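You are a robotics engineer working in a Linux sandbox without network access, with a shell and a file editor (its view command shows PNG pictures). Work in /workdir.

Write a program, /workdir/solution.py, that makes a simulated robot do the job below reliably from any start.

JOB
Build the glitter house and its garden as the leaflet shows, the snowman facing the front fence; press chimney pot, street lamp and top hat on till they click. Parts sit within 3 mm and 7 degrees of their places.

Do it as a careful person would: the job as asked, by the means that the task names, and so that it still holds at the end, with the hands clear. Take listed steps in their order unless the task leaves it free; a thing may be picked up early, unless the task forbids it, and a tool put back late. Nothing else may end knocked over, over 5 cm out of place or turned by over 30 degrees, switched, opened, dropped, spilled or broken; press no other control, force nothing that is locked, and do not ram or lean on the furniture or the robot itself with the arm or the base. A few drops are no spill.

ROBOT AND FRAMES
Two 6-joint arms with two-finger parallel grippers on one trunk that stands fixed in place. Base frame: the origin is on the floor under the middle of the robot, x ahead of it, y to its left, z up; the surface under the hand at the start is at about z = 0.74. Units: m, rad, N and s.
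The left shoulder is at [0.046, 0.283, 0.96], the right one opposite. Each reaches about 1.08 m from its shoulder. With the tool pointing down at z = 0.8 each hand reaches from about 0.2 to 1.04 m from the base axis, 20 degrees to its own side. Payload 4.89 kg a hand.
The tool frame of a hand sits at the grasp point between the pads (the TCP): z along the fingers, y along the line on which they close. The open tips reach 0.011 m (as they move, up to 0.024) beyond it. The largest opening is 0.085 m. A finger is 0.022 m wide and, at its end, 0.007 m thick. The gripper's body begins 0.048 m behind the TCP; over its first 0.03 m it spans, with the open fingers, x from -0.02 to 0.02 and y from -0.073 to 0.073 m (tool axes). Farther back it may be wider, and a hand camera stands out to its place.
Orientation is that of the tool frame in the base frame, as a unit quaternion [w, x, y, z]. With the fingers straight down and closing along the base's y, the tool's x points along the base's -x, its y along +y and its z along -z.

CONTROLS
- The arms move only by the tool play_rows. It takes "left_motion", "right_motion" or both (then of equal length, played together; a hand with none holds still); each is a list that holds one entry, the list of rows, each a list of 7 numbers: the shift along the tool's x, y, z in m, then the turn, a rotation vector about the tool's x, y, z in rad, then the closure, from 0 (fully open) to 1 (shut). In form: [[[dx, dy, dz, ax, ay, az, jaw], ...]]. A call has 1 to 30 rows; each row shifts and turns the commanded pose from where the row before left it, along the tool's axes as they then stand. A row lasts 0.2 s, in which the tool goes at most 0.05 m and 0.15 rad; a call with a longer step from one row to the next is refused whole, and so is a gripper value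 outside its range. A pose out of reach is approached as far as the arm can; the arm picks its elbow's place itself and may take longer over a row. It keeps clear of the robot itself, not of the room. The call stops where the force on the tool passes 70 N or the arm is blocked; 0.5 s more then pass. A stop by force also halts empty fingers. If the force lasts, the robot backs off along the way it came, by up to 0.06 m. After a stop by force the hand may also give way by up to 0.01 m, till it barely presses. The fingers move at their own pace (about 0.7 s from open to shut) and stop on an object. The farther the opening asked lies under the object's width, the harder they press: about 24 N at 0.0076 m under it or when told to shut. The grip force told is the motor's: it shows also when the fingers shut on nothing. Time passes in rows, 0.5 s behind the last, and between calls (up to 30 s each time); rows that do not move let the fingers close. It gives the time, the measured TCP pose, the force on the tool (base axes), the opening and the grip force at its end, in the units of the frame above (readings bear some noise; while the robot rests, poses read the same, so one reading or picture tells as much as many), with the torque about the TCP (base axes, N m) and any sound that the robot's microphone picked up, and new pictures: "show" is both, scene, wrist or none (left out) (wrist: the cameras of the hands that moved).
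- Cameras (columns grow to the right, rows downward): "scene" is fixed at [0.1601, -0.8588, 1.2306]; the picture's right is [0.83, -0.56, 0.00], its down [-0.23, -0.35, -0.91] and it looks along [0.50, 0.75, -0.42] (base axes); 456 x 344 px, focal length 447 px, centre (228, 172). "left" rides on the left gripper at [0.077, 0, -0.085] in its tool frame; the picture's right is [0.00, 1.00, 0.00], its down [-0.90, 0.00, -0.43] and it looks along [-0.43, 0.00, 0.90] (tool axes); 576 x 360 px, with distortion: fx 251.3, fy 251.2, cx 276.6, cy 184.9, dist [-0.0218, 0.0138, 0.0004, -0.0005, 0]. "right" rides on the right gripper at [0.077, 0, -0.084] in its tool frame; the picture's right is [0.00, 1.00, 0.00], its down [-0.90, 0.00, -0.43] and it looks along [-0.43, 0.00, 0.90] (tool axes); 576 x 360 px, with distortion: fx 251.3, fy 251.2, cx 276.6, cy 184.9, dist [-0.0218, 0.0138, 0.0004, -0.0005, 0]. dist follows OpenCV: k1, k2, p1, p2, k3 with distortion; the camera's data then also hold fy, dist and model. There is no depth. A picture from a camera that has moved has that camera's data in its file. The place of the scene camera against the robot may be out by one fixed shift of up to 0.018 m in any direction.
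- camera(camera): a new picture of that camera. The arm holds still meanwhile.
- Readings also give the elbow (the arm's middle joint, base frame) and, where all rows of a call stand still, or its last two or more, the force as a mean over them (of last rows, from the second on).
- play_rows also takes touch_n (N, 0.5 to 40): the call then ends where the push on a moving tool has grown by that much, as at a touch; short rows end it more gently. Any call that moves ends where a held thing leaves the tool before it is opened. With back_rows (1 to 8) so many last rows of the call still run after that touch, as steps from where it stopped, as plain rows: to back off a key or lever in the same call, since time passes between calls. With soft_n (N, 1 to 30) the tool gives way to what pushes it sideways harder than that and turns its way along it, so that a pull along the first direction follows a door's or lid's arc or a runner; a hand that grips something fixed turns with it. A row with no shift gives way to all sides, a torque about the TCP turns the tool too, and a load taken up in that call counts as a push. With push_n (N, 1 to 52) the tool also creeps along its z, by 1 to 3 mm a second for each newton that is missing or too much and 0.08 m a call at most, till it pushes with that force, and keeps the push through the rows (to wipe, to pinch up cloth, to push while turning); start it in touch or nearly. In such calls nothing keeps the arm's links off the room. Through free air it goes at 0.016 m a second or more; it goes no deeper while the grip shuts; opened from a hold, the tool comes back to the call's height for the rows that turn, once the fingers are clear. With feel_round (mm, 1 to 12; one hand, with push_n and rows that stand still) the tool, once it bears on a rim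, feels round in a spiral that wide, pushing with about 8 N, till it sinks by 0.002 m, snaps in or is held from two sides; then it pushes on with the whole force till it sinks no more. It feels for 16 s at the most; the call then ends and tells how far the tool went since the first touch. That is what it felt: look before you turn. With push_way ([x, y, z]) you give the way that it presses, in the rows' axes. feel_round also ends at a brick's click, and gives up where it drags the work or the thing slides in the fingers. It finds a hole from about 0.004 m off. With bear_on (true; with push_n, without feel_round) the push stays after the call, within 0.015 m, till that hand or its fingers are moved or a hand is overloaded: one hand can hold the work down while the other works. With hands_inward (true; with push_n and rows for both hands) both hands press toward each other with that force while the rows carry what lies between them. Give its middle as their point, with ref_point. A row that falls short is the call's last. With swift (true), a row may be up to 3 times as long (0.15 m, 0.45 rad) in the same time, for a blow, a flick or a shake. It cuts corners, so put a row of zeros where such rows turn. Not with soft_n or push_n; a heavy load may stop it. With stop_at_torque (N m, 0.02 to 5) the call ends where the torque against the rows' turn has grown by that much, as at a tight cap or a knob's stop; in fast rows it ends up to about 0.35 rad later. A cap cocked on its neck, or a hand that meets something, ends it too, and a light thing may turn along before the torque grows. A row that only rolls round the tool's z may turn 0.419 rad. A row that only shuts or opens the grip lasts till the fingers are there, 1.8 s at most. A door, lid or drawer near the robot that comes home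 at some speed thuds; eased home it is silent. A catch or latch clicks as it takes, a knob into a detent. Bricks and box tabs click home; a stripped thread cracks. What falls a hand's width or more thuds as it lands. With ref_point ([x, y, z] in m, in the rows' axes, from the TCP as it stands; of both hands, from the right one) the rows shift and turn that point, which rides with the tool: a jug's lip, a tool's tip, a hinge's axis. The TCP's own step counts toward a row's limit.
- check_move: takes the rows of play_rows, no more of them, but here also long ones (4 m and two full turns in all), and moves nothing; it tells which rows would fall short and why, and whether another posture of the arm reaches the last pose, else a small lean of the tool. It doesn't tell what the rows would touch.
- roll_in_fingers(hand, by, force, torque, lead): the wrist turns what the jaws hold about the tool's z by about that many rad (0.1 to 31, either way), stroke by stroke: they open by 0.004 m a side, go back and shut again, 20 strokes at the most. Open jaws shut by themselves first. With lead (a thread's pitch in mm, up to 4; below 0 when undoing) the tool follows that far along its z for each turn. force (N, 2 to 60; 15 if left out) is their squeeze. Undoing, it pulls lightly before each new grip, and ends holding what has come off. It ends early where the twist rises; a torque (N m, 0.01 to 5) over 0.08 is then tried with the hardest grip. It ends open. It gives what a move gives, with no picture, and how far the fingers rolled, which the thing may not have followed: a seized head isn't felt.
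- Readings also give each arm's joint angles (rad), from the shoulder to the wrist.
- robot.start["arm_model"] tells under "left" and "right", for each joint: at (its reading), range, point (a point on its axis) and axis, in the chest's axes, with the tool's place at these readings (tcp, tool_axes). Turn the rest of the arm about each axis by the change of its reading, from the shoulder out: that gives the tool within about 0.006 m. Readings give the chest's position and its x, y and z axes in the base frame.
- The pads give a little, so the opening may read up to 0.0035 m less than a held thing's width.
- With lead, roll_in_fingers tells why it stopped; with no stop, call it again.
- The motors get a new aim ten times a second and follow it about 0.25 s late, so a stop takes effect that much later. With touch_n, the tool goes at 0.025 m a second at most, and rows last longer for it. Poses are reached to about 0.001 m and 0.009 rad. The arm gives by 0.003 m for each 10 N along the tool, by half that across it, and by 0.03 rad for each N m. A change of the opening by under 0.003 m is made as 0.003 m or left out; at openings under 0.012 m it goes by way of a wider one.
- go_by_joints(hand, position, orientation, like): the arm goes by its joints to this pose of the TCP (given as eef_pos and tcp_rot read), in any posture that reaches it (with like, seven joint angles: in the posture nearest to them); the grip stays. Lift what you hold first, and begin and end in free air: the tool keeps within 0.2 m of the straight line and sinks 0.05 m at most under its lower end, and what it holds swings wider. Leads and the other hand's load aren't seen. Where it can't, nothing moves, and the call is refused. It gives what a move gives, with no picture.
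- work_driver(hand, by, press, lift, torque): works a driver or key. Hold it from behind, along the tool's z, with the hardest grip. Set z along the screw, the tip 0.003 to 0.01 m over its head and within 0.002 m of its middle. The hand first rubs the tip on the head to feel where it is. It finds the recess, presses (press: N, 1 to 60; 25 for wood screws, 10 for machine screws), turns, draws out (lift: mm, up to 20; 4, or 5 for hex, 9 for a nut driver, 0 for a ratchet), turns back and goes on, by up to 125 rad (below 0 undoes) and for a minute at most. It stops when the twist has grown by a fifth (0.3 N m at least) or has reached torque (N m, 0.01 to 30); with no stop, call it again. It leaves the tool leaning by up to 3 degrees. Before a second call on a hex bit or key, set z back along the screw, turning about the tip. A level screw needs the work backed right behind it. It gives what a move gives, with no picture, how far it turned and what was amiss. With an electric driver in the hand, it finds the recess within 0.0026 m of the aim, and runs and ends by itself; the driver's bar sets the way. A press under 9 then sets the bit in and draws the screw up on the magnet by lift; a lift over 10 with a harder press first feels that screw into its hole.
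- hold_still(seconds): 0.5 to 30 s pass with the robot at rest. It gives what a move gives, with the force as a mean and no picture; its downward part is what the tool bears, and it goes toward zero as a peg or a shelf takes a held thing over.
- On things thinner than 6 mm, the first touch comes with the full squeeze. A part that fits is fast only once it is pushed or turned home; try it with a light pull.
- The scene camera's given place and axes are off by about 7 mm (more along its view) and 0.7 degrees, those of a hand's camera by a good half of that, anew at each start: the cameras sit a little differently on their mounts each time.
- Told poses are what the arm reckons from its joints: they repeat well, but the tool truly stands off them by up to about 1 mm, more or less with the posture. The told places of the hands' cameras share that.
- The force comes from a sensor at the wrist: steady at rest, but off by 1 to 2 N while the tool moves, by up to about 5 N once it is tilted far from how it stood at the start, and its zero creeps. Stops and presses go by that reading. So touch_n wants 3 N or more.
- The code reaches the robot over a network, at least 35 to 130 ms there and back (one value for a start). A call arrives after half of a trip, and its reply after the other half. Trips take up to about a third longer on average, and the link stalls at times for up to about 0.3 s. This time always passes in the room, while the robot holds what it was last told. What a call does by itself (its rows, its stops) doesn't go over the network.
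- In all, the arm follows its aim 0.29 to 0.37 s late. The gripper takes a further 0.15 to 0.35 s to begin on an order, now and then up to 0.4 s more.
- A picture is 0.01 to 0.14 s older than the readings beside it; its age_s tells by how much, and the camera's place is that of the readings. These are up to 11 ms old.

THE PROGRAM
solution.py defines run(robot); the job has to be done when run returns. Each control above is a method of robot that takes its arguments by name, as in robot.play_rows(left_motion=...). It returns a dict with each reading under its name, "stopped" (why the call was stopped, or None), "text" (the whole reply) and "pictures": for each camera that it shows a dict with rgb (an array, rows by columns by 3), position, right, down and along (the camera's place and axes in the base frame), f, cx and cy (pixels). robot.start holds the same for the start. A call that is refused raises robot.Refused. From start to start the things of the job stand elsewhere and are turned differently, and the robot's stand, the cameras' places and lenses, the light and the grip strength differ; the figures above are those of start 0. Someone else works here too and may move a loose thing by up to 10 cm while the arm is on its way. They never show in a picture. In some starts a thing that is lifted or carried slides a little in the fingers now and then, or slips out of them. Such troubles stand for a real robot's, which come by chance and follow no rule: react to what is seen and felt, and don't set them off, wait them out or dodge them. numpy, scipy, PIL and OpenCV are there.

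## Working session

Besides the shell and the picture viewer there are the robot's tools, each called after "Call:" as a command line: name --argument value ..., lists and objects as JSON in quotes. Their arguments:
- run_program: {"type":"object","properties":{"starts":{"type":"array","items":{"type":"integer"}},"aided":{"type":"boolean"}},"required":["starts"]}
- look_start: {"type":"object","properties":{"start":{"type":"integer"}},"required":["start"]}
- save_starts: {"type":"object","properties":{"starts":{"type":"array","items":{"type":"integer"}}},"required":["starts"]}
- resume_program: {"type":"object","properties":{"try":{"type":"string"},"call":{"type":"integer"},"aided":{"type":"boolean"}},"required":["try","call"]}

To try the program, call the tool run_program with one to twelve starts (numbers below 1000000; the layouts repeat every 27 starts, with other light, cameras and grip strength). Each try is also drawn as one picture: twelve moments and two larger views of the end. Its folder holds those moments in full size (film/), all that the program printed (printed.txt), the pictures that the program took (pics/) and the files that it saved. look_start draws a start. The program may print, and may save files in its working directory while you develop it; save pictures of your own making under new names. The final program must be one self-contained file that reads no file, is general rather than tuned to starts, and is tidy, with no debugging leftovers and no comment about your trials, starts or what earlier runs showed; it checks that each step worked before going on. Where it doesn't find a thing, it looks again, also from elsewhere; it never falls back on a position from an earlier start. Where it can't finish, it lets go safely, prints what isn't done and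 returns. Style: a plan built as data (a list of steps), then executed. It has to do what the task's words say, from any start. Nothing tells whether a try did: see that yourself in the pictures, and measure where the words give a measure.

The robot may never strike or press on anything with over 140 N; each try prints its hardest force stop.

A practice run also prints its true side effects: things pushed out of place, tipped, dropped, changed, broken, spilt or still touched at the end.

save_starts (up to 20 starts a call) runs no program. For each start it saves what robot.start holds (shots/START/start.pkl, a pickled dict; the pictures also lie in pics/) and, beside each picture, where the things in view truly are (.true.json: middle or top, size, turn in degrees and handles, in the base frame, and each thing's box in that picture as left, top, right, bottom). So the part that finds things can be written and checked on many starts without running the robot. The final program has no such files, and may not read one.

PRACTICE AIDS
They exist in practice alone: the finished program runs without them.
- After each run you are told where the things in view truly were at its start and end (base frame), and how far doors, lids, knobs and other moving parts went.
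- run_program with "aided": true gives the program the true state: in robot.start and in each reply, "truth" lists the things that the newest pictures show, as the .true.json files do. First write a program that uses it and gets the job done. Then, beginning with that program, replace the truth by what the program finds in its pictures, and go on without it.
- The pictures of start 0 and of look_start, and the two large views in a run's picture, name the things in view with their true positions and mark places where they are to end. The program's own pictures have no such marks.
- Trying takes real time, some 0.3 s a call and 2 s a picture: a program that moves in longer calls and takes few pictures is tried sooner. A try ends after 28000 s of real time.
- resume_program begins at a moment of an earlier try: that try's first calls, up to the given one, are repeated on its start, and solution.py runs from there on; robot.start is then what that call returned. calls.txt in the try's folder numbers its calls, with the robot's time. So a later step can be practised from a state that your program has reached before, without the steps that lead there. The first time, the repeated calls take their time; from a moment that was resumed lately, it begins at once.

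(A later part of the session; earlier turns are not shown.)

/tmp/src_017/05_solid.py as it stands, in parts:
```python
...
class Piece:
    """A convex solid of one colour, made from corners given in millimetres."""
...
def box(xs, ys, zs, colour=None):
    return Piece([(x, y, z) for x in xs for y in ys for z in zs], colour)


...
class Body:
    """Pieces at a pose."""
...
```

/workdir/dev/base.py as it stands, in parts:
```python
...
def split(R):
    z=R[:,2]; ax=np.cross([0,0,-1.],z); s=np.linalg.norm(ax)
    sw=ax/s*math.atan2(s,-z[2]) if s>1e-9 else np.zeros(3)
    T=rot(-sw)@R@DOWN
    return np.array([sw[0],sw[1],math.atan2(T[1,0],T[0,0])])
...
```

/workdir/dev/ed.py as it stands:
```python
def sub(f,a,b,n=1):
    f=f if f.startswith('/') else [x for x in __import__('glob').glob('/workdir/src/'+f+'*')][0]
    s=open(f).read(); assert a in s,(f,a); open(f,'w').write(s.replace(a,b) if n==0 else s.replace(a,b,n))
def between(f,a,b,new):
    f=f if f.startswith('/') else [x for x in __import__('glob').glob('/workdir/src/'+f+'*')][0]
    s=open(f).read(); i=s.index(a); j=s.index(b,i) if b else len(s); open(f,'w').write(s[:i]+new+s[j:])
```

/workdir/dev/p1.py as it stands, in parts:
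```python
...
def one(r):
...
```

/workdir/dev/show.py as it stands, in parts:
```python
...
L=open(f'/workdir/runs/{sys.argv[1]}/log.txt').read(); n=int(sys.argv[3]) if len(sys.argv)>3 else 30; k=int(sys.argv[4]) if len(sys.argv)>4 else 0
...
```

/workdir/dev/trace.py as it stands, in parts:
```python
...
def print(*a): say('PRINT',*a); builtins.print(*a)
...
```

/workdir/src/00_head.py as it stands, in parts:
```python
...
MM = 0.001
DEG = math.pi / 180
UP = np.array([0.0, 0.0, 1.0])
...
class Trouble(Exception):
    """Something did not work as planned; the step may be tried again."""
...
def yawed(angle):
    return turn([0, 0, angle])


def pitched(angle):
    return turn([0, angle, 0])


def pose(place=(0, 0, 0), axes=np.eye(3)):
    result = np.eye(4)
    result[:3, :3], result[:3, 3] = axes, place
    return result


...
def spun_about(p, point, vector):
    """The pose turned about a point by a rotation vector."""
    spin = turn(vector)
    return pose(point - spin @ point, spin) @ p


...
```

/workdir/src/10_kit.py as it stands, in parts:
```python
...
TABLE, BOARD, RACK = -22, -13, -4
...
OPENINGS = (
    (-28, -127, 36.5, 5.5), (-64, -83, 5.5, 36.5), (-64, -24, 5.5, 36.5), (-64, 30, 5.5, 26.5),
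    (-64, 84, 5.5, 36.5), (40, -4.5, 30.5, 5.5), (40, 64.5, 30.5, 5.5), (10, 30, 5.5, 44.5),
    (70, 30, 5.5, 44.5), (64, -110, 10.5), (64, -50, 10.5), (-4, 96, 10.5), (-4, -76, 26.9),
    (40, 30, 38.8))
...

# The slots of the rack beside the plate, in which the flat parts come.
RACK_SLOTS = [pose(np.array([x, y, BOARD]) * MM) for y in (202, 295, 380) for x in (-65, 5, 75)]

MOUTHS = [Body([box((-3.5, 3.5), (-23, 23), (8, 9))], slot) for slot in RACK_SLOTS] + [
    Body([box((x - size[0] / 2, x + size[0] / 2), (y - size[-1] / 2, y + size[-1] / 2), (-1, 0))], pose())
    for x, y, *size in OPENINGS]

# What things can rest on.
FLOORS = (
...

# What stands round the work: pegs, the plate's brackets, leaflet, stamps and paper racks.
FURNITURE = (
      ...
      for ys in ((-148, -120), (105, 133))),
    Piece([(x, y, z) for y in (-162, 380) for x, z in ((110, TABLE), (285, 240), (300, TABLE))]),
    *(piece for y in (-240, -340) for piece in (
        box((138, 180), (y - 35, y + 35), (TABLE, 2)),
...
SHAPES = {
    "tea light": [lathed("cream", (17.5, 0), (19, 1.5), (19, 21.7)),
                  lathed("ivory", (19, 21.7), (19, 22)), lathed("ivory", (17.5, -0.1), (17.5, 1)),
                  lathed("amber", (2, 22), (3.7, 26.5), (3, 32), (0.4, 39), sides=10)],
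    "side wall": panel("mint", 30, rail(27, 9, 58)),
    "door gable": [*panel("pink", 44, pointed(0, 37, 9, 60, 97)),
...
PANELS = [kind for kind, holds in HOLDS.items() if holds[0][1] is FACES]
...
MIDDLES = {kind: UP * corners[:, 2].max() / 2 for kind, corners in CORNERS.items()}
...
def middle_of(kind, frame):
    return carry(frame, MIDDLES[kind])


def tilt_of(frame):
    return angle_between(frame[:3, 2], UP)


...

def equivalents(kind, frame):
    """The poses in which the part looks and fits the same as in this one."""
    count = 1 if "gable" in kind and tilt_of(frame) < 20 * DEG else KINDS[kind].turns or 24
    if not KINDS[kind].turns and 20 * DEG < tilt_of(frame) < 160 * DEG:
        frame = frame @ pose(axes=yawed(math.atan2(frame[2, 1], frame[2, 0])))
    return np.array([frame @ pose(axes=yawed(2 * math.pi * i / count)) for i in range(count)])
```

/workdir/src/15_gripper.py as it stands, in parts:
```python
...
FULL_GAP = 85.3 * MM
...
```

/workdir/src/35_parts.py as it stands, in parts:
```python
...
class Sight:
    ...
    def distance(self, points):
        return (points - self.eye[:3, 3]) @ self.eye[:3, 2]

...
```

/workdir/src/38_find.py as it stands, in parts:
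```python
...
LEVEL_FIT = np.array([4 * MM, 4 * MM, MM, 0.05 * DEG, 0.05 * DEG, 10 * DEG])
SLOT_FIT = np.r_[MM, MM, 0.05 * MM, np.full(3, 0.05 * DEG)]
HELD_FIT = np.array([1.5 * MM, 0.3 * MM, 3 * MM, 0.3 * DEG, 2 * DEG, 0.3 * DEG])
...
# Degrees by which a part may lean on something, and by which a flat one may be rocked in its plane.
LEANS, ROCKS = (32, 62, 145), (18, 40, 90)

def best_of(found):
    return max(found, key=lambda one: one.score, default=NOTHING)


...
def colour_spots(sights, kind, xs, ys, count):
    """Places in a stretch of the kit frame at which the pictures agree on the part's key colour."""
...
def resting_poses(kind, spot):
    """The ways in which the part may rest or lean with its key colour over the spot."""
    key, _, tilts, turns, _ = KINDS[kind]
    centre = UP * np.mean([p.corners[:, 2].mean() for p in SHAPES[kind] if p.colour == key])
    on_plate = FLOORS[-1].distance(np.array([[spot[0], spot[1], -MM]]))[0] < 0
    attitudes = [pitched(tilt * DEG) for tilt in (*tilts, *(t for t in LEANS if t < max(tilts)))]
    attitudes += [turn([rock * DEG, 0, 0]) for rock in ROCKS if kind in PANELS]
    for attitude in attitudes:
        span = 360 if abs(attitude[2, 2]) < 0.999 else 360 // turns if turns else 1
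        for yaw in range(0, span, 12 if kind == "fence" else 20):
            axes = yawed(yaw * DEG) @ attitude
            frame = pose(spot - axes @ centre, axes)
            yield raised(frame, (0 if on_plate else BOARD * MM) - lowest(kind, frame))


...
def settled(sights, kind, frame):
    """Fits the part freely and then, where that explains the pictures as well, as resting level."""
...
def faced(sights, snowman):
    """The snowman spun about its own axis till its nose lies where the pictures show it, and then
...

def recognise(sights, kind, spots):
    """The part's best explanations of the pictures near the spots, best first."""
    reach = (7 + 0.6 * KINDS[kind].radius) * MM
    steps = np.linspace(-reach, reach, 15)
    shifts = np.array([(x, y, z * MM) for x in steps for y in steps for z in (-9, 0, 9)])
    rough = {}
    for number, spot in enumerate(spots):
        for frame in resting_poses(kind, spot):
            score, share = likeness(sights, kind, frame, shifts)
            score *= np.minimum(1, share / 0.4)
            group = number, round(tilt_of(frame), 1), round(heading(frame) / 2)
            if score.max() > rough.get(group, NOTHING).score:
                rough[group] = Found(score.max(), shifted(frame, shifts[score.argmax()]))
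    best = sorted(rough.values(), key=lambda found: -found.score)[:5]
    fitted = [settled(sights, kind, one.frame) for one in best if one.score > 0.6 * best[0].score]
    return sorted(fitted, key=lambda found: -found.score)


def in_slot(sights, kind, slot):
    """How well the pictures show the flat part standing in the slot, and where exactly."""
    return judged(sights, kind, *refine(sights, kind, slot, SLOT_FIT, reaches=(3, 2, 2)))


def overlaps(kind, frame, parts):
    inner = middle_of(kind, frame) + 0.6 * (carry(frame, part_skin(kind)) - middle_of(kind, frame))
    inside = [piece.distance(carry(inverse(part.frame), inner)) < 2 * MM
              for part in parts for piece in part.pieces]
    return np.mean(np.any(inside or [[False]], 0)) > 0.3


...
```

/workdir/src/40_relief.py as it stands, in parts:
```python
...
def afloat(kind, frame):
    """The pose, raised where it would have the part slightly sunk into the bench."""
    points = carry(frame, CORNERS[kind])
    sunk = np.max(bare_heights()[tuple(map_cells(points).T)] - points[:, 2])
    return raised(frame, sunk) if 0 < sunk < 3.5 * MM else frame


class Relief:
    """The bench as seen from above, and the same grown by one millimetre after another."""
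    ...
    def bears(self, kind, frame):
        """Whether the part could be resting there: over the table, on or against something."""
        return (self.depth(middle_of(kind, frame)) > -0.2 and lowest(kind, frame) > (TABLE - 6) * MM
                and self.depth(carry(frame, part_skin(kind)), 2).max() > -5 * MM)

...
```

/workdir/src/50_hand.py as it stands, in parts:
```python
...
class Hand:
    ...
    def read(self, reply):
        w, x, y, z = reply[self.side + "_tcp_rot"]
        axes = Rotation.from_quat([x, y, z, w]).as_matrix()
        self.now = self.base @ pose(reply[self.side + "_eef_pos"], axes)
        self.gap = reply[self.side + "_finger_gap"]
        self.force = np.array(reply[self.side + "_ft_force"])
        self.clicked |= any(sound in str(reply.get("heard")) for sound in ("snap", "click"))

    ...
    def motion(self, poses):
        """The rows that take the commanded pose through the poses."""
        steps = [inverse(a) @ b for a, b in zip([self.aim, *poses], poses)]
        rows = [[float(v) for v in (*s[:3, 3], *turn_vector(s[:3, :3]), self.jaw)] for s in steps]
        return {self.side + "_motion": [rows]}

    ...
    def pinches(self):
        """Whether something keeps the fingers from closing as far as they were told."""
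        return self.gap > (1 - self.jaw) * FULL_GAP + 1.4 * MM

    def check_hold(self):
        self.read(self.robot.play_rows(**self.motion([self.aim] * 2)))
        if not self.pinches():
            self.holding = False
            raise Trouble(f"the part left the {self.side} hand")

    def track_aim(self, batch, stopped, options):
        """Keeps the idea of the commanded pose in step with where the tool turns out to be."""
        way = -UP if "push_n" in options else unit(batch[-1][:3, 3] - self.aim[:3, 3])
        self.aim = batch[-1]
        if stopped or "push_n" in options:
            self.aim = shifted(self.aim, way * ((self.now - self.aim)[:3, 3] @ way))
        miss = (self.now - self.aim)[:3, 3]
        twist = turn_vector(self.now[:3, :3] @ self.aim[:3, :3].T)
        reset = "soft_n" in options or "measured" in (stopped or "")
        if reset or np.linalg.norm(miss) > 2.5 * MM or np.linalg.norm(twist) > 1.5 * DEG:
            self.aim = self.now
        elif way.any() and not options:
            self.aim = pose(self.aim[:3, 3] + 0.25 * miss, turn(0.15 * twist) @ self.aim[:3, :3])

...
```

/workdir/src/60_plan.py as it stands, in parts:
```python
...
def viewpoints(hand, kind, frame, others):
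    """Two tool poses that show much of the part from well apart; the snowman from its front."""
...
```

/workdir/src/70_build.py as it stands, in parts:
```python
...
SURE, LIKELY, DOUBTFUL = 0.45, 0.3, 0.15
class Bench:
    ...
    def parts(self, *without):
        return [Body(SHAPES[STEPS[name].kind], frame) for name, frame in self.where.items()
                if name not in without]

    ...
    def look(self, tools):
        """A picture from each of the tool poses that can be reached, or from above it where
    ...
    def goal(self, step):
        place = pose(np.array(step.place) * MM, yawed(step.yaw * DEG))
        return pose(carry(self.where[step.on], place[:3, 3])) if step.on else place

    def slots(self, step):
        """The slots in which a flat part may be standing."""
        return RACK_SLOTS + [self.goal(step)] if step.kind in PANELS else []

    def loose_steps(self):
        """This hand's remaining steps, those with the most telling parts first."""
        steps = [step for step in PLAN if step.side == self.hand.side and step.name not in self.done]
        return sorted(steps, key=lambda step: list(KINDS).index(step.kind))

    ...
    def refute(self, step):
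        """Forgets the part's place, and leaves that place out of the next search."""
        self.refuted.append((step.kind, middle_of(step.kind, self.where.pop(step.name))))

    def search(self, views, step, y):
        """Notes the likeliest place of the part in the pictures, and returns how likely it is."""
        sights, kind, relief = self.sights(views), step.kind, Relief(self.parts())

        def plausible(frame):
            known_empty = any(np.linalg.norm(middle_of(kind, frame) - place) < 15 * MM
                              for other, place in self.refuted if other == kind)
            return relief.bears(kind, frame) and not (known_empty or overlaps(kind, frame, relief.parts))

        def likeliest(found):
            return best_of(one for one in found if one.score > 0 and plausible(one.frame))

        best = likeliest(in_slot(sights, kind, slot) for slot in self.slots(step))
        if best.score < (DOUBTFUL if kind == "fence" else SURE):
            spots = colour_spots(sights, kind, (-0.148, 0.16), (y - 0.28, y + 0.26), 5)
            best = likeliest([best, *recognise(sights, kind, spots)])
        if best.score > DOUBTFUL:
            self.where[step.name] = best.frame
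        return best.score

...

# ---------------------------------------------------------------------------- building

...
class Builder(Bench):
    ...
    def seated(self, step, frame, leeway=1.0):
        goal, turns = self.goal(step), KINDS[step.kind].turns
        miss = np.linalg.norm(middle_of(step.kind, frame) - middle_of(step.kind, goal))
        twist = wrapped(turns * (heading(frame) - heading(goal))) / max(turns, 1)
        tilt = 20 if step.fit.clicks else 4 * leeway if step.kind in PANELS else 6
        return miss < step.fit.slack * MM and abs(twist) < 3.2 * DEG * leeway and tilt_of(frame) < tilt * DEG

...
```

```bash
cd /workdir/dev && cat ed.py steps.py show.py sum.py; cat > q1.py <<'E'
import glob,re,sys
rows=[]
for r in sorted(glob.glob('/workdir/runs/02[5-9]_*/')+glob.glob('/workdir/runs/03*/')):
    try: L=open(r+'log.txt').read().split('\n')
    except: continue
    last=None
    for i,l in enumerate(L):
        if ' close v' in l: last=l
        if '] move ' in l and last and re.search('fence|wall|gable|gate',last):
            m=re.search(r'\[ *(-?[\d.]+) +(-?[\d.]+) +(-?[\d.]+) *\] t(\d+)',last)
            if not m or int(m.group(4))<20: continue
            mm=re.search(r'move ([\d.]+) take ([\d.]+) lean (\d+) open (\d+) leave ([\d.]+) lean (\d+) open (\d+) to (\[.*\] t\d+)',l)
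            out=[]
            for k in L[i+1:i+40]:
                if ' close v' in k or '== STEP' in k: out.append(re.sub(r'.*\] t','t',k.split(' err')[0])[-12:]); break
                if 'PRINT' in k: out.append(k.split(': ')[-1][:30]); break
                if 'picked' in k: out.append(k.split('gap')[1][:6])
                if 'touch' in k and len(out)==0: out.append('T')
            name=re.search(r'close v\d+ (\D+)',last).group(1).strip().split()[-1]
            print(r.split('/')[-2].replace('start',''),name,'t'+m.group(4),'z'+m.group(3),'c',mm.group(1),'L',mm.group(3),mm.group(6),'->',re.sub(r' +',' ',mm.group(8)).replace('. ',' '),'|',*out)
E
./py q1.py | cut -c1-130
```

```text
def sub(f,a,b,n=1):
    f=f if f.startswith('/') else [x for x in __import__('glob').glob('/workdir/src/'+f+'*')][0]
    s=open(f).read(); assert a in s,(f,a); open(f,'w').write(s.replace(a,b) if n==0 else s.replace(a,b,n))
def between(f,a,b,new):
    f=f if f.startswith('/') else [x for x in __import__('glob').glob('/workdir/src/'+f+'*')][0]
    s=open(f).read(); i=s.index(a); j=s.index(b,i) if b else len(s); open(f,'w').write(s[:i]+new+s[j:])
# per-step table for slip runs: steps.py RUN
import sys,glob,re,collections
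tot=collections.defaultdict(lambda:[0,0,0])
for r in sorted(glob.glob(f'/workdir/runs/{sys.argv[1]}*/'),key=lambda r:int(r[:-1].split('start')[1])):
    L=open(r+'log.txt').read(); o=[]
    for part in L.split('== STEP ')[1:]:
        name=part.split('\n')[0]; c=lambda w:len(re.findall(w,part))
        slip=c('SLIP ')+0; p=c('PRINT '+name); 
        tot[name][0]+=slip; tot[name][1]+=c('FAILED'); 
        if p>slip+0 or c('FAILED') or c('] move ')>2+slip or c('] search')>3: o.append('%s:%s%dP%dm%ds%s'%(name,'S'*slip,p,c('] move '),c('] search'),' FAIL' if c('FAILED') else ''))
    print(r.split('/')[-2],L.strip().split('\n')[-1][-12:],' | '.join(o))
print({k:v[:2] for k,v in tot.items()})
# show.py run "step" [max lines] [skip]: condensed log of one step
import sys,re
L=open(f'/workdir/runs/{sys.argv[1]}/log.txt').read(); n=int(sys.argv[3]) if len(sys.argv)>3 else 30; k=int(sys.argv[4]) if len(sys.argv)>4 else 0
out=[]
for part in L.split('== STEP ')[1:]:
    if part.startswith(sys.argv[2]):
        for l in part.split('\n')[1:-1]:
            l=re.sub(r'^\[(\d+) \d+ \d+\]',r'\1',l).replace(sys.argv[2]+' ','').replace(sys.argv[2]+':',''); l=re.sub(r' +',' ',l).replace('[ ','[')
            l=l.replace('stopped stopped in row','stop').replace('; the commanded pose is now the measured one','')
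            if 'it sank' not in l: out.append(l[:135])
print('\n'.join(out[k:k+n]),'\n(%d lines)'%len(out))
# anomalies in run logs: sum.py 026
import sys,glob,re
for r in sorted(glob.glob(f'/workdir/runs/{sys.argv[1]}*/'),key=lambda r:int(r[:-1].split('start')[1])):
    L=open(r+'log.txt').read().split('\n'); steps=[]; cur=['init',[]]
    for l in L:
        if '== STEP' in l: steps.append(cur); cur=[l.split('STEP ')[1],[]]
        cur[1].append(l)
    steps.append(cur); o=[]
    for name,ls in steps:
        t='\n'.join(ls); c=lambda w:len(re.findall(w,t)); f=[]
        if c('] move ')>1: f.append('%dmv'%c('] move '))
        if c('] search')>(8 if name=='init' else 0) and name!='init': f.append('%dse'%c('] search'))
        if c('  touch')>2+c('] move '): f.append('%dto'%c('  touch'))
        if c('PRINT') and not c('PRINT The house'): f.append('%dP'%c('PRINT'))
        if c('BARRED'): f.append('%dB'%c('BARRED'))
        if c('NONE'): f.append('%dN'%c('NONE'))
        if name in('chimney pot','street lamp','top hat') and not c('heard snap'): f.append('NOSNAP')
        sc=[float(x) for x in re.findall(r'close v\d+ [a-z ]+ (\d\.\d\d)',t)]
        if sc and min(sc)<0.38: f.append('sc%.2f'%min(sc))
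        if f: o.append(name+':'+','.join(f))
    ins=[m for m in re.findall(r'inspect ([a-z ]+) (\S+) (\w+)','\n'.join(L)) if float(m[1])<0.25 or m[2]!='True']
    print(r.split('/')[-2],L[-2].split(']')[0]+']',' | '.join(o),'INSP',*['%s %s %s;'%m for m in ins])
028_10 fence t112 z1.3 c 1.3 L 33 10 -> [-121.2 -408 -8 ] t90 | the fingers closed to 49 mm
028_17 fence t62 z-10.5 c 6.2 L 7 30 -> [-111.6 -424.7 -8 ] t90 |  56.1  t90 y-30
028_17 fence t90 z-10.5 c 4.0 L 40 50 -> [-65 202 -13.] t0 |  56.1  t120 y-0
028_17 fence t120 z9.3 c 0.9 L 20 10 -> [-121.3 -294 -8 ] t90 |  56.1  t81 y-35
028_17 fence t81 z-8.6 c 2.2 L 22 60 -> [-65 202 -13.] t0 |  56.1  it found no way in
028_20 gate t64 z-10.3 c 2.3 L 13 20 -> [-113.5 -427.9 -8 ] t90 |  46.0  t91 y-125
028_20 gate t91 z-9.5 c 3.8 L 31 60 -> [-64 30 -9.] t0 |  46.0  the part left the left hand
028_20 gate t90 z2.5 c 4.3 L 40 50 -> [-64 30 -9.] t0 |  46.0  t0 y-0
028_20 fence t90 z2.5 c 0.9 L 0 0 -> [-121.3 -408 -8 ] t90 |  55.9  t90 y90
028_20 fence t90 z-10.4 c 0.7 L 0 0 -> [-121.3 -294 -8 ] t90 | the fingers closed to 48 mm
028_20 fence t90 z-10.5 c 0.8 L 0 0 -> [-121.3 -294 -8 ] t90 |  54.7  t82 y141
028_20 fence t82 z-8.5 c 2.3 L 32 50 -> [-65 202 -13.] t0 |  55.9  it found no way in
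028_20 fence t81 z-8.5 c 2.4 L 22 60 -> [-65 202 -13.] t0 |  55.9  the part left the left hand
028_20 fence t80 z-8.4 c 2.1 L 31 50 -> [-65 295 -13.] t0 |  55.9  the part left the left hand
028_20 fence t90 z-1.5 c 1.0 L 0 0 -> [-121.3 -408 -8 ] t90 |  55.9  t90 y90
028_20 fence t90 z-10.5 c 1.1 L 0 0 -> [-121.3 -294 -8 ] t90 |  55.2  P left fence
028_21 wall t90 z-1.2 c 4.8 L 40 50 -> [40 -4.5 -9 ] t0 |  53.2  t0 y90
028_22 gable t90 z2.6 c 1.0 L 0 0 -> [-150.5 -186 -7.9] t90 | the fingers closed to 69 mm
028_22 gable t90 z2.6 c 1.0 L 0 0 -> [-150.5 -186 -7.9] t90 |  73.9  t90 y90
028_22 gable t90 z-10.4 c 5.3 L 40 50 -> [10 30 -9.] t0 |  73.9  t0 y-0
028_23 wall t53 z2. c 0.8 L 33 20 -> [40 -4.5 -9 ] t0 |  54.0  it found no way in
028_23 wall t53 z2. c 0.9 L 13 40 -> [40 -4.5 -9 ] t0 |  54.0  it found no way in
028_23 wall t53 z-4.2 c 0.9 L 13 40 -> [40 -4.5 -9 ] t0 |  54.0  t0 y90
028_23 gate t22 z-6.8 c 0.4 L 12 10 -> [-64 30 -9.] t0 |  4.7 f t0 y-0
028_23 fence t86 z0.2 c 2.7 L 26 60 -> [-64 -83 -9.] t0 |  56.2  t0 y0
028_23 fence t90 z-1.3 c 0.8 L 0 0 -> [-121.2 -248 -8 ] t90 |  56.2  the part left the left hand
028_23 fence t90 z-1.1 c 0.8 L 0 0 -> [-121.2 -248 -8 ] t90 |  56.2  t90 y-90
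028_23 fence t90 z-10.4 c 4.1 L 40 40 -> [-111.6 -391.3 -8 ] t90 | it has been moved
028_23 fence t90 z-10.4 c 3.9 L 20 20 -> [-121.3 -294 -8 ] t90 |  55.4  t81 y-40
028_23 fence t81 z-8.5 c 0.8 L 11 0 -> [-121.3 -248 -8 ] t90 |  55.4  t90 y-91
028_23 fence t90 z-10.4 c 4.1 L 40 40 -> [-111.6 -391.3 -8 ] t90 |  56.2  t90 y-150
028_23 fence t90 z-10.4 c 3.9 L 40 40 -> [-121.3 -248 -8 ] t90 |  56.2  t90 y-90
028_23 fence t90 z-10.4 c 4.4 L 40 40 -> [-111.6 -391.3 -8 ] t90 |  56.2  t90 y-146
028_23 fence t90 z-10.5 c 3.9 L 40 40 -> [-111.6 -277.3 -8 ] t90 |  56.2  t90 y29
028_23 fence t90 z-10.2 c 1.5 L 10 10 -> [-121.3 -248 -8 ] t90 |  55.4  t90 y92
028_23 fence t90 z-10.5 c 4.1 L 40 40 -> [-111.6 -391.3 -8 ] t90 |  56.2  P left fence
028_24 fence t119 z8.6 c 2.2 L 59 60 -> [-64 -83 -9.] t0 |  56.1  t0 y-0
028_26 wall t90 z-1.5 c 4.4 L 30 60 -> [40 -4.5 -9 ] t0 |  54.0  t1 y92
028_7 wall t24 z-3. c 1.2 L 16 40 -> [40 -4.5 -9 ] t0 |  53.9  t0 y90
028_7 wall t90 z1.4 c 1.2 L 5 0 -> [-135 -104 -8.] t90 | the fingers closed to 47 mm
028_7 wall t90 z-1.1 c 1.0 L 0 0 -> [-135 -104 -8.] t90 | the fingers closed to 46 mm
028_7 wall t90 z-1.2 c 0.9 L 0 0 -> [-135 -104 -8.] t90 |  53.9  t84 y150
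028_7 wall t84 z-10.9 c 2.6 L 44 40 -> [40 64.5 -9 ] t0 |  53.9  t0 y90
028_7 gate t57 z-14. c 1.1 L 8 60 -> [-64 30 -9.] t0 | T the fingers met something on t
028_7 gate t44 z-17.9 c 1.0 L 6 50 -> [-64 30 -9.] t0 | the fingers closed to 39 mm
028_7 gate t97 z-0. c 1.2 L 47 50 -> [-64 30 -9.] t0 | T the fingers met something on t
028_7 gate t58 z-14.2 c 1.5 L 6 60 -> [-64 30 -9.] t0 | the fingers closed to 39 mm
028_7 gate t58 z-14.3 c 1.3 L 4 60 -> [-64 30 -9.] t0 | T the fingers closed to 40 mm
028_7 gate t24 z1.4 c 0.7 L 16 10 -> [-64 30 -9.] t0 | T the fingers closed to 0 mm
028_7 gate t41 z4.7 c 6.6 L 7 40 -> [-64 30 -9.] t0 | the fingers closed to 0 mm
028_7 fence t117 z8.7 c 3.3 L 67 50 -> [-64 -83 -9.] t0 |  56.0  t0 y-0
```

```bash
cd /workdir && cp -r src bak/src_028 && cd dev && cat > q2.py <<'E'
from ed import *
# 1: rack slots with their lengths, ledges
between('10_kit','# The slots of the rack beside','MOUTHS =','''# The slots of the rack beside the plate, in which the flat parts come: x, y and length along y.
RACK_OPENINGS = ((-65, 202, 26.5), (5, 202, 44.5), (75, 202, 44.5), (-65, 295, 36.5), (5, 295, 30.5),
                 (75, 295, 30.5), (-65, 380, 36.5), (5, 380, 36.5), (75, 380, 36.5))

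# Places along the racks' edges, and the way (degrees) that points outward there.
LEDGES = ((-30, 420, 90), (40, 420, 90), (-85, 250, 180), (-85, 338, 180), (-85, 202, 180),
          (-30, 160, -90), (40, 160, -90), (-30, -318, 90), (40, -318, 90), (-30, -362, -90))

''')
between('10_kit','MOUTHS =','# What things can rest on','''MOUTHS = [Body([box((x - 3.5, x + 3.5), (y - 23, y + 23), (RACK - 1, RACK))], pose())
          for x, y, _ in RACK_OPENINGS]
MOUTHS += [Body([box((x - size[0] / 2, x + size[0] / 2), (y - size[-1] / 2, y + size[-1] / 2),
                     (-1, 0))], pose()) for x, y, *size in OPENINGS]

''')
sub('10_kit','''    Piece([(x, y, z) for y in (-162, 380) for x, z in ((110, TABLE), (285, 240), (300, TABLE))]),
''','''    Piece([(x, y, z) for y in (-162, 262) for x, z in ((110, TABLE), (285, 240), (300, TABLE))]),
    box((138, 285), (355, 465), (TABLE, -8)),
''')
sub('10_kit',"pegs, the plate's brackets, leaflet, stamps and paper racks.","pegs, the plate's brackets, leaflet, ink pad, stamps and paper racks.")
sub('10_kit','''def equivalents(kind, frame):''','''def rack_slots(kind):
    """The poses in which a flat part can stand in the rack; none for other parts."""
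    tab = np.ptp(SHAPES[kind][0].corners[:, 1])
    return [pose(np.array([x, y, BOARD]) * MM) for x, y, length in RACK_OPENINGS
            if kind in PANELS and length * MM > tab]


def ledge_poses(kind):
    """A flat part lying on a rack with its top end over the edge, where fingers get a deep hold."""
    borne = min(1.2 * MIDDLES[kind][2], 46 * MM)
    return [pose(np.array([x, y, RACK + 2.5]) * MM, yawed(way * DEG) @ pitched(90 * DEG))
            @ pose(-UP * borne) for x, y, way in LEDGES]


def equivalents(kind, frame):''')
# 3: more ways to lean
sub('38_find','''LEANS, ROCKS = (32, 62, 145), (18, 40, 90)''','''LEANS, ROCKS = (32, 62, 120, 148, 180), (18, 40, 90)''')
sub('38_find','''    attitudes = [pitched(tilt * DEG) for tilt in (*tilts, *(t for t in LEANS if t < max(tilts)))]
''','''    leans = [lean for lean in LEANS if lean < max(tilts) or kind in PANELS]
    attitudes = [pitched(tilt * DEG) for tilt in (*tilts, *leans)]
''')
sub('38_find','SLOT_FIT = np.r_[MM, MM, 0.05','SLOT_FIT = np.r_[MM, 1.5 * MM, 0.05')
sub('38_find','''def recognise(''','''def righted(sights, wall):
    """A side wall is nearly square, so the other ways round are tried for its tab."""
    centre = UP * SHAPES["side wall"][1].corners[:, 2].mean()
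    turned = (wall.frame @ spun_about(pose(), centre, [angle * DEG, 0, 0]) for angle in (90, 180, 270))
    rival = best_of(settled(sights, "side wall", frame) for frame in turned)
    return rival if rival.score > 1.03 * wall.score else wall


def recognise(''')
# 5: tighten before giving a part up
between('50_hand','    def check_hold(self):','    def track_aim','''    def check_hold(self):
        """Makes sure that the part is still held, if only by a narrower place than before."""
        for tighter in (0, 5 * MM):
            self.jaw = min(1.0, self.jaw + tighter / FULL_GAP)
            self.read(self.robot.play_rows(**self.motion([self.aim] * 3)))
            if self.pinches():
                return
        self.holding = False
        raise Trouble(f"the part left the {self.side} hand")

''')
f='70_build'
between(f,'    def slots(self, step):','    def loose_steps','''    def seats(self, step):
        """The slots, holes and pegs that the part may be sitting in or on."""
        return rack_slots(step.kind) + ([self.goal(step)] if step.on in {None, *self.done} else [])

''')
between(f,'    def search(self, views, step, y):','# ---------------------------------------------------------------------------- building','''    def likeliest(self, step, found):
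        """The best of the matches that have the part resting somewhere, clear of the others."""
        kind, relief = step.kind, Relief(self.parts(step.name))

        def plausible(frame):
            known_empty = any(np.linalg.norm(middle_of(kind, frame) - place) < 15 * MM
                              for other, place in self.refuted if other == kind)
            return relief.bears(kind, frame) and not (known_empty or overlaps(kind, frame, relief.parts))

        return best_of(one for one in found if one.score > 0 and plausible(one.frame))

    def search(self, views, step, y):
        """Notes the likeliest place of the part in the pictures, and returns how likely it is."""
        sights, kind = self.sights(views), step.kind
        best = self.likeliest(step, (in_slot(sights, kind, seat) for seat in self.seats(step)))
        if best.score < (DOUBTFUL if kind == "fence" else SURE) or kind not in PANELS:
            spots = colour_spots(sights, kind, (-0.148, 0.22), (y - 0.28, y + 0.26), 5)
            best = self.likeliest(step, [best, *recognise(sights, kind, spots)])
        if best.score > DOUBTFUL:
            self.where[step.name] = best.frame
        return best.score

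    def refit(self, sights, step, found):
        """Finds a snowman's nose and a wall's tab, and takes a flat part to stand in a slot where
        it is near one."""
        kind = step.kind
        if kind == "snowman":
            return faced(sights, found.frame)
        if kind == "side wall":
            found = righted(sights, found)
        if kind not in PANELS or tilt_of(found.frame) > 30 * DEG:
            return found
        slotted = best_of(in_slot(sights, kind, seat) for seat in self.seats(step)
                          if distance(kind, seat, found.frame) < 12 * MM)
        return slotted if slotted.score > 0.75 * found.score else found

    def look_closely(self, step, expected=False):
        """Notes the part's pose from two close views. Returns how well they match it, or 0 if it
        is not about where it was.

        Unless it is expected in just that pose, all other ways of lying there are tried as well.
        """
        kind = step.kind
        for _ in range(3):
            guess = self.where[step.name]
            views = self.look(viewpoints(self.hand, kind, guess, self.parts(step.name)))
            if not views:
                break
            sights = self.sights(views, step.name)
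            found = settled(sights, kind, guess)
            racked = any(distance(kind, slot, guess) < 5 * MM for slot in rack_slots(kind))
            if found.score < SURE or not (expected or racked):
                x, y, _ = middle_of(kind, guess)
                spots = colour_spots(sights, kind, (x - 0.05, x + 0.05), (y - 0.05, y + 0.05), 1)
                found = best_of([found, self.likeliest(step, recognise(sights, kind, spots))])
            found = self.refit(sights, step, found)
            if (found.score < (DOUBTFUL + 0.05 if expected else LIKELY)
                    or overlaps(kind, found.frame, self.parts(step.name))):
                break
            self.where[step.name] = afloat(kind, found.frame)
            if distance(kind, found.frame, guess) < 15 * MM:
                return found.score
        self.refute(step)
        return 0


''')
sub('10_kit','''def tilt_of(frame):''','''def distance(kind, a, b):
    """How far apart the part's middle lies in two poses."""
    return np.linalg.norm(middle_of(kind, a) - middle_of(kind, b))


def tilt_of(frame):''')
sub('10_kit','def distance(kind, a, b)','def offset(kind, a, b)')
s=open('/workdir/src/70_build.py').read().replace(' distance(kind, ',' offset(kind, ').replace('any(distance(kind, ','any(offset(kind, '); open('/workdir/src/70_build.py','w').write(s)
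sub(f,'''        miss = np.linalg.norm(middle_of(step.kind, frame) - middle_of(step.kind, goal))
''','''        miss = offset(step.kind, frame, goal)
''')
E
./py q2.py && grep -n "offset" ../src/*.py | head -30; cat bench.py h10.py h12.py p1.py | head -130
```

```text
../src/10_kit.py:176:def offset(kind, a, b):
../src/20_view.py:62:def peak_offsets(response, steps, best):
../src/30_plate.py:72:    offset, strength, inner = peak_offsets(slope, steps, slope.argmax(1))
../src/30_plate.py:74:    return RIM_POINTS[good], (pixels + normals * offset[:, None])[good], normals[good]
../src/35_parts.py:233:    offset, _, inner = peak_offsets(slope, steps[4:-4], best)
../src/35_parts.py:235:    return points, pixels + normals * offset[:, None], normals, weights
../src/50_hand.py:45:        offset = (self.tool[:3, 3] - self.points[0]) @ self.axes[1]
../src/50_hand.py:46:        sideways = np.clip(offset / np.linalg.norm(reach), -1, 1)
../src/70_build.py:181:                          if offset(kind, seat, found.frame) < 12 * MM)
../src/70_build.py:198:            racked = any(offset(kind, slot, guess) < 5 * MM for slot in rack_slots(kind))
../src/70_build.py:208:            if offset(kind, found.frame, guess) < 15 * MM:
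../src/70_build.py:234:        miss = offset(step.kind, frame, goal)
# survey data sets with the parts' poses: (run, first view, name, frame, known others)
from lib import *
import re
def parse(m): 
    p=np.array([float(x) for x in m[0].split()])*MM; t,y=float(m[1])*DEG,float(m[2])*DEG
    return p
def surveys(pattern='02[67]*'):
    out=[]
    for r in sorted(glob.glob(f'/workdir/runs/{pattern}/')):
        run=r.split('/')[-2]; L=open(r+'log.txt').read()
        for n,name,sc,pl,t in re.findall(r'search v(\d+) ([a-z ]+) (\d\.\d\d) \[([^\]]*)\] t(\d+)',L):
            n=int(n)
            if float(sc)<0.5 and KIND_OF[name]!='fence': continue
            try: f=rv(run,n+4).other['where'].get(name)
            except Exception: continue
            if f is None or np.linalg.norm(f[:3,3]*1000-np.array([float(x) for x in pl.split()]))>1: continue
            if name=='top hat' and float(sc)<0.6: continue
            out.append((run,n,name,f,float(sc)))
    return out
def setup(run,n,name):
    vs=[rv(run,n+i) for i in range(4)]
    where=dict(vs[0].other['where']); later=rv(run,n+4).other['where']; order=list(KINDS)
    for k,f in later.items():
        if order.index(KIND_OF[k])<order.index(KIND_OF[name]): where[k]=f
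    where.pop(name,None)
    bodies=FIXTURES+[Body(SHAPES[KIND_OF[k]],f) for k,f in where.items()]
    y=np.mean([ (v.eye[:3,3]+v.rays(np.array([[v.centre[0],v.centre[1]-0.25*v.focal[1]]]))[0]*0.32)[1] for v in vs])
    return [Sight(v,bodies) for v in vs],where,y
if __name__=='__main__':
    S=surveys(); pickle.dump(S,open('/tmp/surveys.pkl','wb')); print(len(S))
    import collections; print(collections.Counter(KIND_OF[s[2]] for s in S))
    print([(s[0],s[1],s[4]) for s in S if s[2]=='top hat'])
def closes(pattern='02[67]*'):
    out=[]
    for r in sorted(glob.glob(f'/workdir/runs/{pattern}/')):
        run=r.split('/')[-2]; L=open(r+'log.txt').read()
        for n,name,sc,pl in re.findall(r'close v(\d+) ([a-z ]+) (\d\.\d\d) \[([^\]]*)\]',L):
            n=int(n)
            if name=='top hat' and run in('027_start6','027_start7','027_start10') and float(sc)<0.5: continue
            try: f=rv(run,n+2).other['where'][name]
            except Exception: continue
            if np.linalg.norm(f[:3,3]*1000-np.array([float(x) for x in pl.split()]))<1: out.append((run,n,name,f,float(sc)))
    return out
def close_sights(run,n,name):
    vs=[rv(run,n),rv(run,n+1)]; return [Sight(v,bodies_of(v,name)) for v in vs]
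from bench import *
import collections
def run_search(sights,kind,y,where):
    parts=[Body(SHAPES[KIND_OF[k]],f) for k,f in where.items()]
    spots=colour_spots(sights,kind,(-0.155,0.16),(y-0.28,y+0.26),5)
    return spots,[f for f in recognise(sights,kind,spots) if not overlaps(kind,f.frame,parts) and lowest(kind,f.frame)>(TABLE-6)*MM]
if __name__=='__main__':
  for run,n,name in (('027_start7',6,'top hat'),('027_start10',6,'top hat'),('027_start6',121,'top hat'),('027_start6',134,'top hat'),('027_start10',115,'top hat'),('027_start14',29,'tea light'),('027_start14',6,'tea light'),('027_start13',6,'tea light'),('027_start13',6,'chimney pot'),('027_start13',6,'street lamp')):
    sights,where,y=setup(run,n,name); t=time.time(); spots,fs=run_search(sights,KIND_OF[name],y,where)
    print(run,n,name,len(spots),'%.0fs'%(time.time()-t),' | '.join('%.2f %s'%(f.score,short(f.frame)) for f in fs[:4]))
from bench import *
import collections
C=pickle.load(open('/tmp/closes.pkl','rb')); R=collections.defaultdict(list)
for run,n,name,f,sc in C:
    kind=KIND_OF[name]
    if kind not in sys.argv[1].split(','): continue
    ss=close_sights(run,n,name); r=settled(ss,kind,f); v=ss[0].view; c=middle_of(kind,r.frame)
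    ts=[c-carry(v.other['base'],t['centre']) for t in v.other['truth'] if NAMES.get(t['name'])==kind]
    R[kind].append((sc,r.score,np.linalg.norm(c-middle_of(kind,f))*1000,*(ts[0][:2]*1000 if ts else (np.nan,)*2)))
    if r.score<0.42: print(run,n,name,sc,'%.2f'%r.score,short(r.frame))
for k in R: a=np.array(R[k]); print('%-12s'%k,len(a),'old',np.percentile(a[:,0],[0,10,50]),'new',np.percentile(a[:,1],[0,10,50]).round(2),'moved',np.percentile(a[:,2],[50,100]).round(1),'err',np.nanstd(a[:,3:],0).round(1))
# offline planner test on the recorded layouts
from lib import *
from multiprocessing import Pool
cv2.setNumThreads(1)
def fake(r):
    kr,kl,T=data(r); rob=Rob(); rob.start=pickle.load(open(f'/workdir/shots/{sno(r)}/start.pkl','rb'))
    b=Builder(rob)
    for h in b.hands.values(): h.work_in(kr)
    F=pickle.load(open(r+'found.pkl','rb'))
    slots={'gate':[0],'door gable':[1],'back gable':[2],'side wall':[4,5],'fence':[3,6,7,8]}
    for s in PLAN:
        if s.kind in PANELS: b.where[s.name]=RACK_SLOTS[slots[s.kind].pop(0)]
        else:
            i=[k for k,f in F].index(s.kind); f=F.pop(i)[1]
            if s.kind=='chimney pot':
                t=[t for t in T if t['name']=='chimney pot'][0]['tilt']
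                if abs(t-tilt_of(f)/DEG)>100: f=f@pose([0,0,0.016],pitched(math.pi))
            b.where[s.name]=afloat(s.kind,f)
    return b
def desc(m):
    if not m.take: return 'NONE'
    def e(b): return '%.1f/l%d/o%d'%(b.cost,angle_between(b.tool[:3,2],-UP)/DEG,b.opening*1000-m.width*1000)
    return '%.1f(%s>%s)'%(m.cost,e(m.take),e(m.leave))
def one(r):
    b=fake(r); out=[]; t0=time.time(); first=r==sel[0]
    def pick(step,move,relief): b.last=move; return move.held
    def put(step,held,stop,*a): b.where[step.name]=raised(stop.frame,-0.0025*(stop.cost>0)); b.moved=step.name
    b.look_closely=lambda st:b.where[st.name]
    b.pick,b.put=pick,put
    for s in PLAN:
        if s.kind in PANELS and not first: b.where[s.name]=b.goal(s); continue
        b.done={p.name for p in PLAN[:PLAN.index(s)]}; b.hand=b.hands[s.side]; t1=time.time(); o='%s t%d'%(s.name,tilt_of(b.where[s.name])/DEG); n=0; worst=0
        try:
            viewpoints(b.hand,s.kind,b.where[s.name],b.parts(s.name))
            while True:
                d=b.advance(s,1.5*n,0); o+=' '+desc(b.last)+('' if b.moved==s.name else b.moved)+'t%d'%(tilt_of(b.where[b.moved])/DEG); n+=1; worst=max(worst,b.last.cost)
                if d or n>5: break
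        except Trouble as e: o+=' '+str(e); b.where[s.name]=b.goal(s); worst=99
        if first or worst>1.5 or n>1: out.append(o+' %.0fs'%(time.time()-t1))
    return '%d %.0fs '%(sno(r),time.time()-t0)+' | '.join(out)
nums=[a for a in sys.argv[1:] if a.isdigit()]
sel=[r for r in DATA if not nums or str(sno(r)) in nums]
if __name__=='__main__':
    with Pool(2) as p:
        for o in p.imap(one,sel): print(o,flush=True)
```

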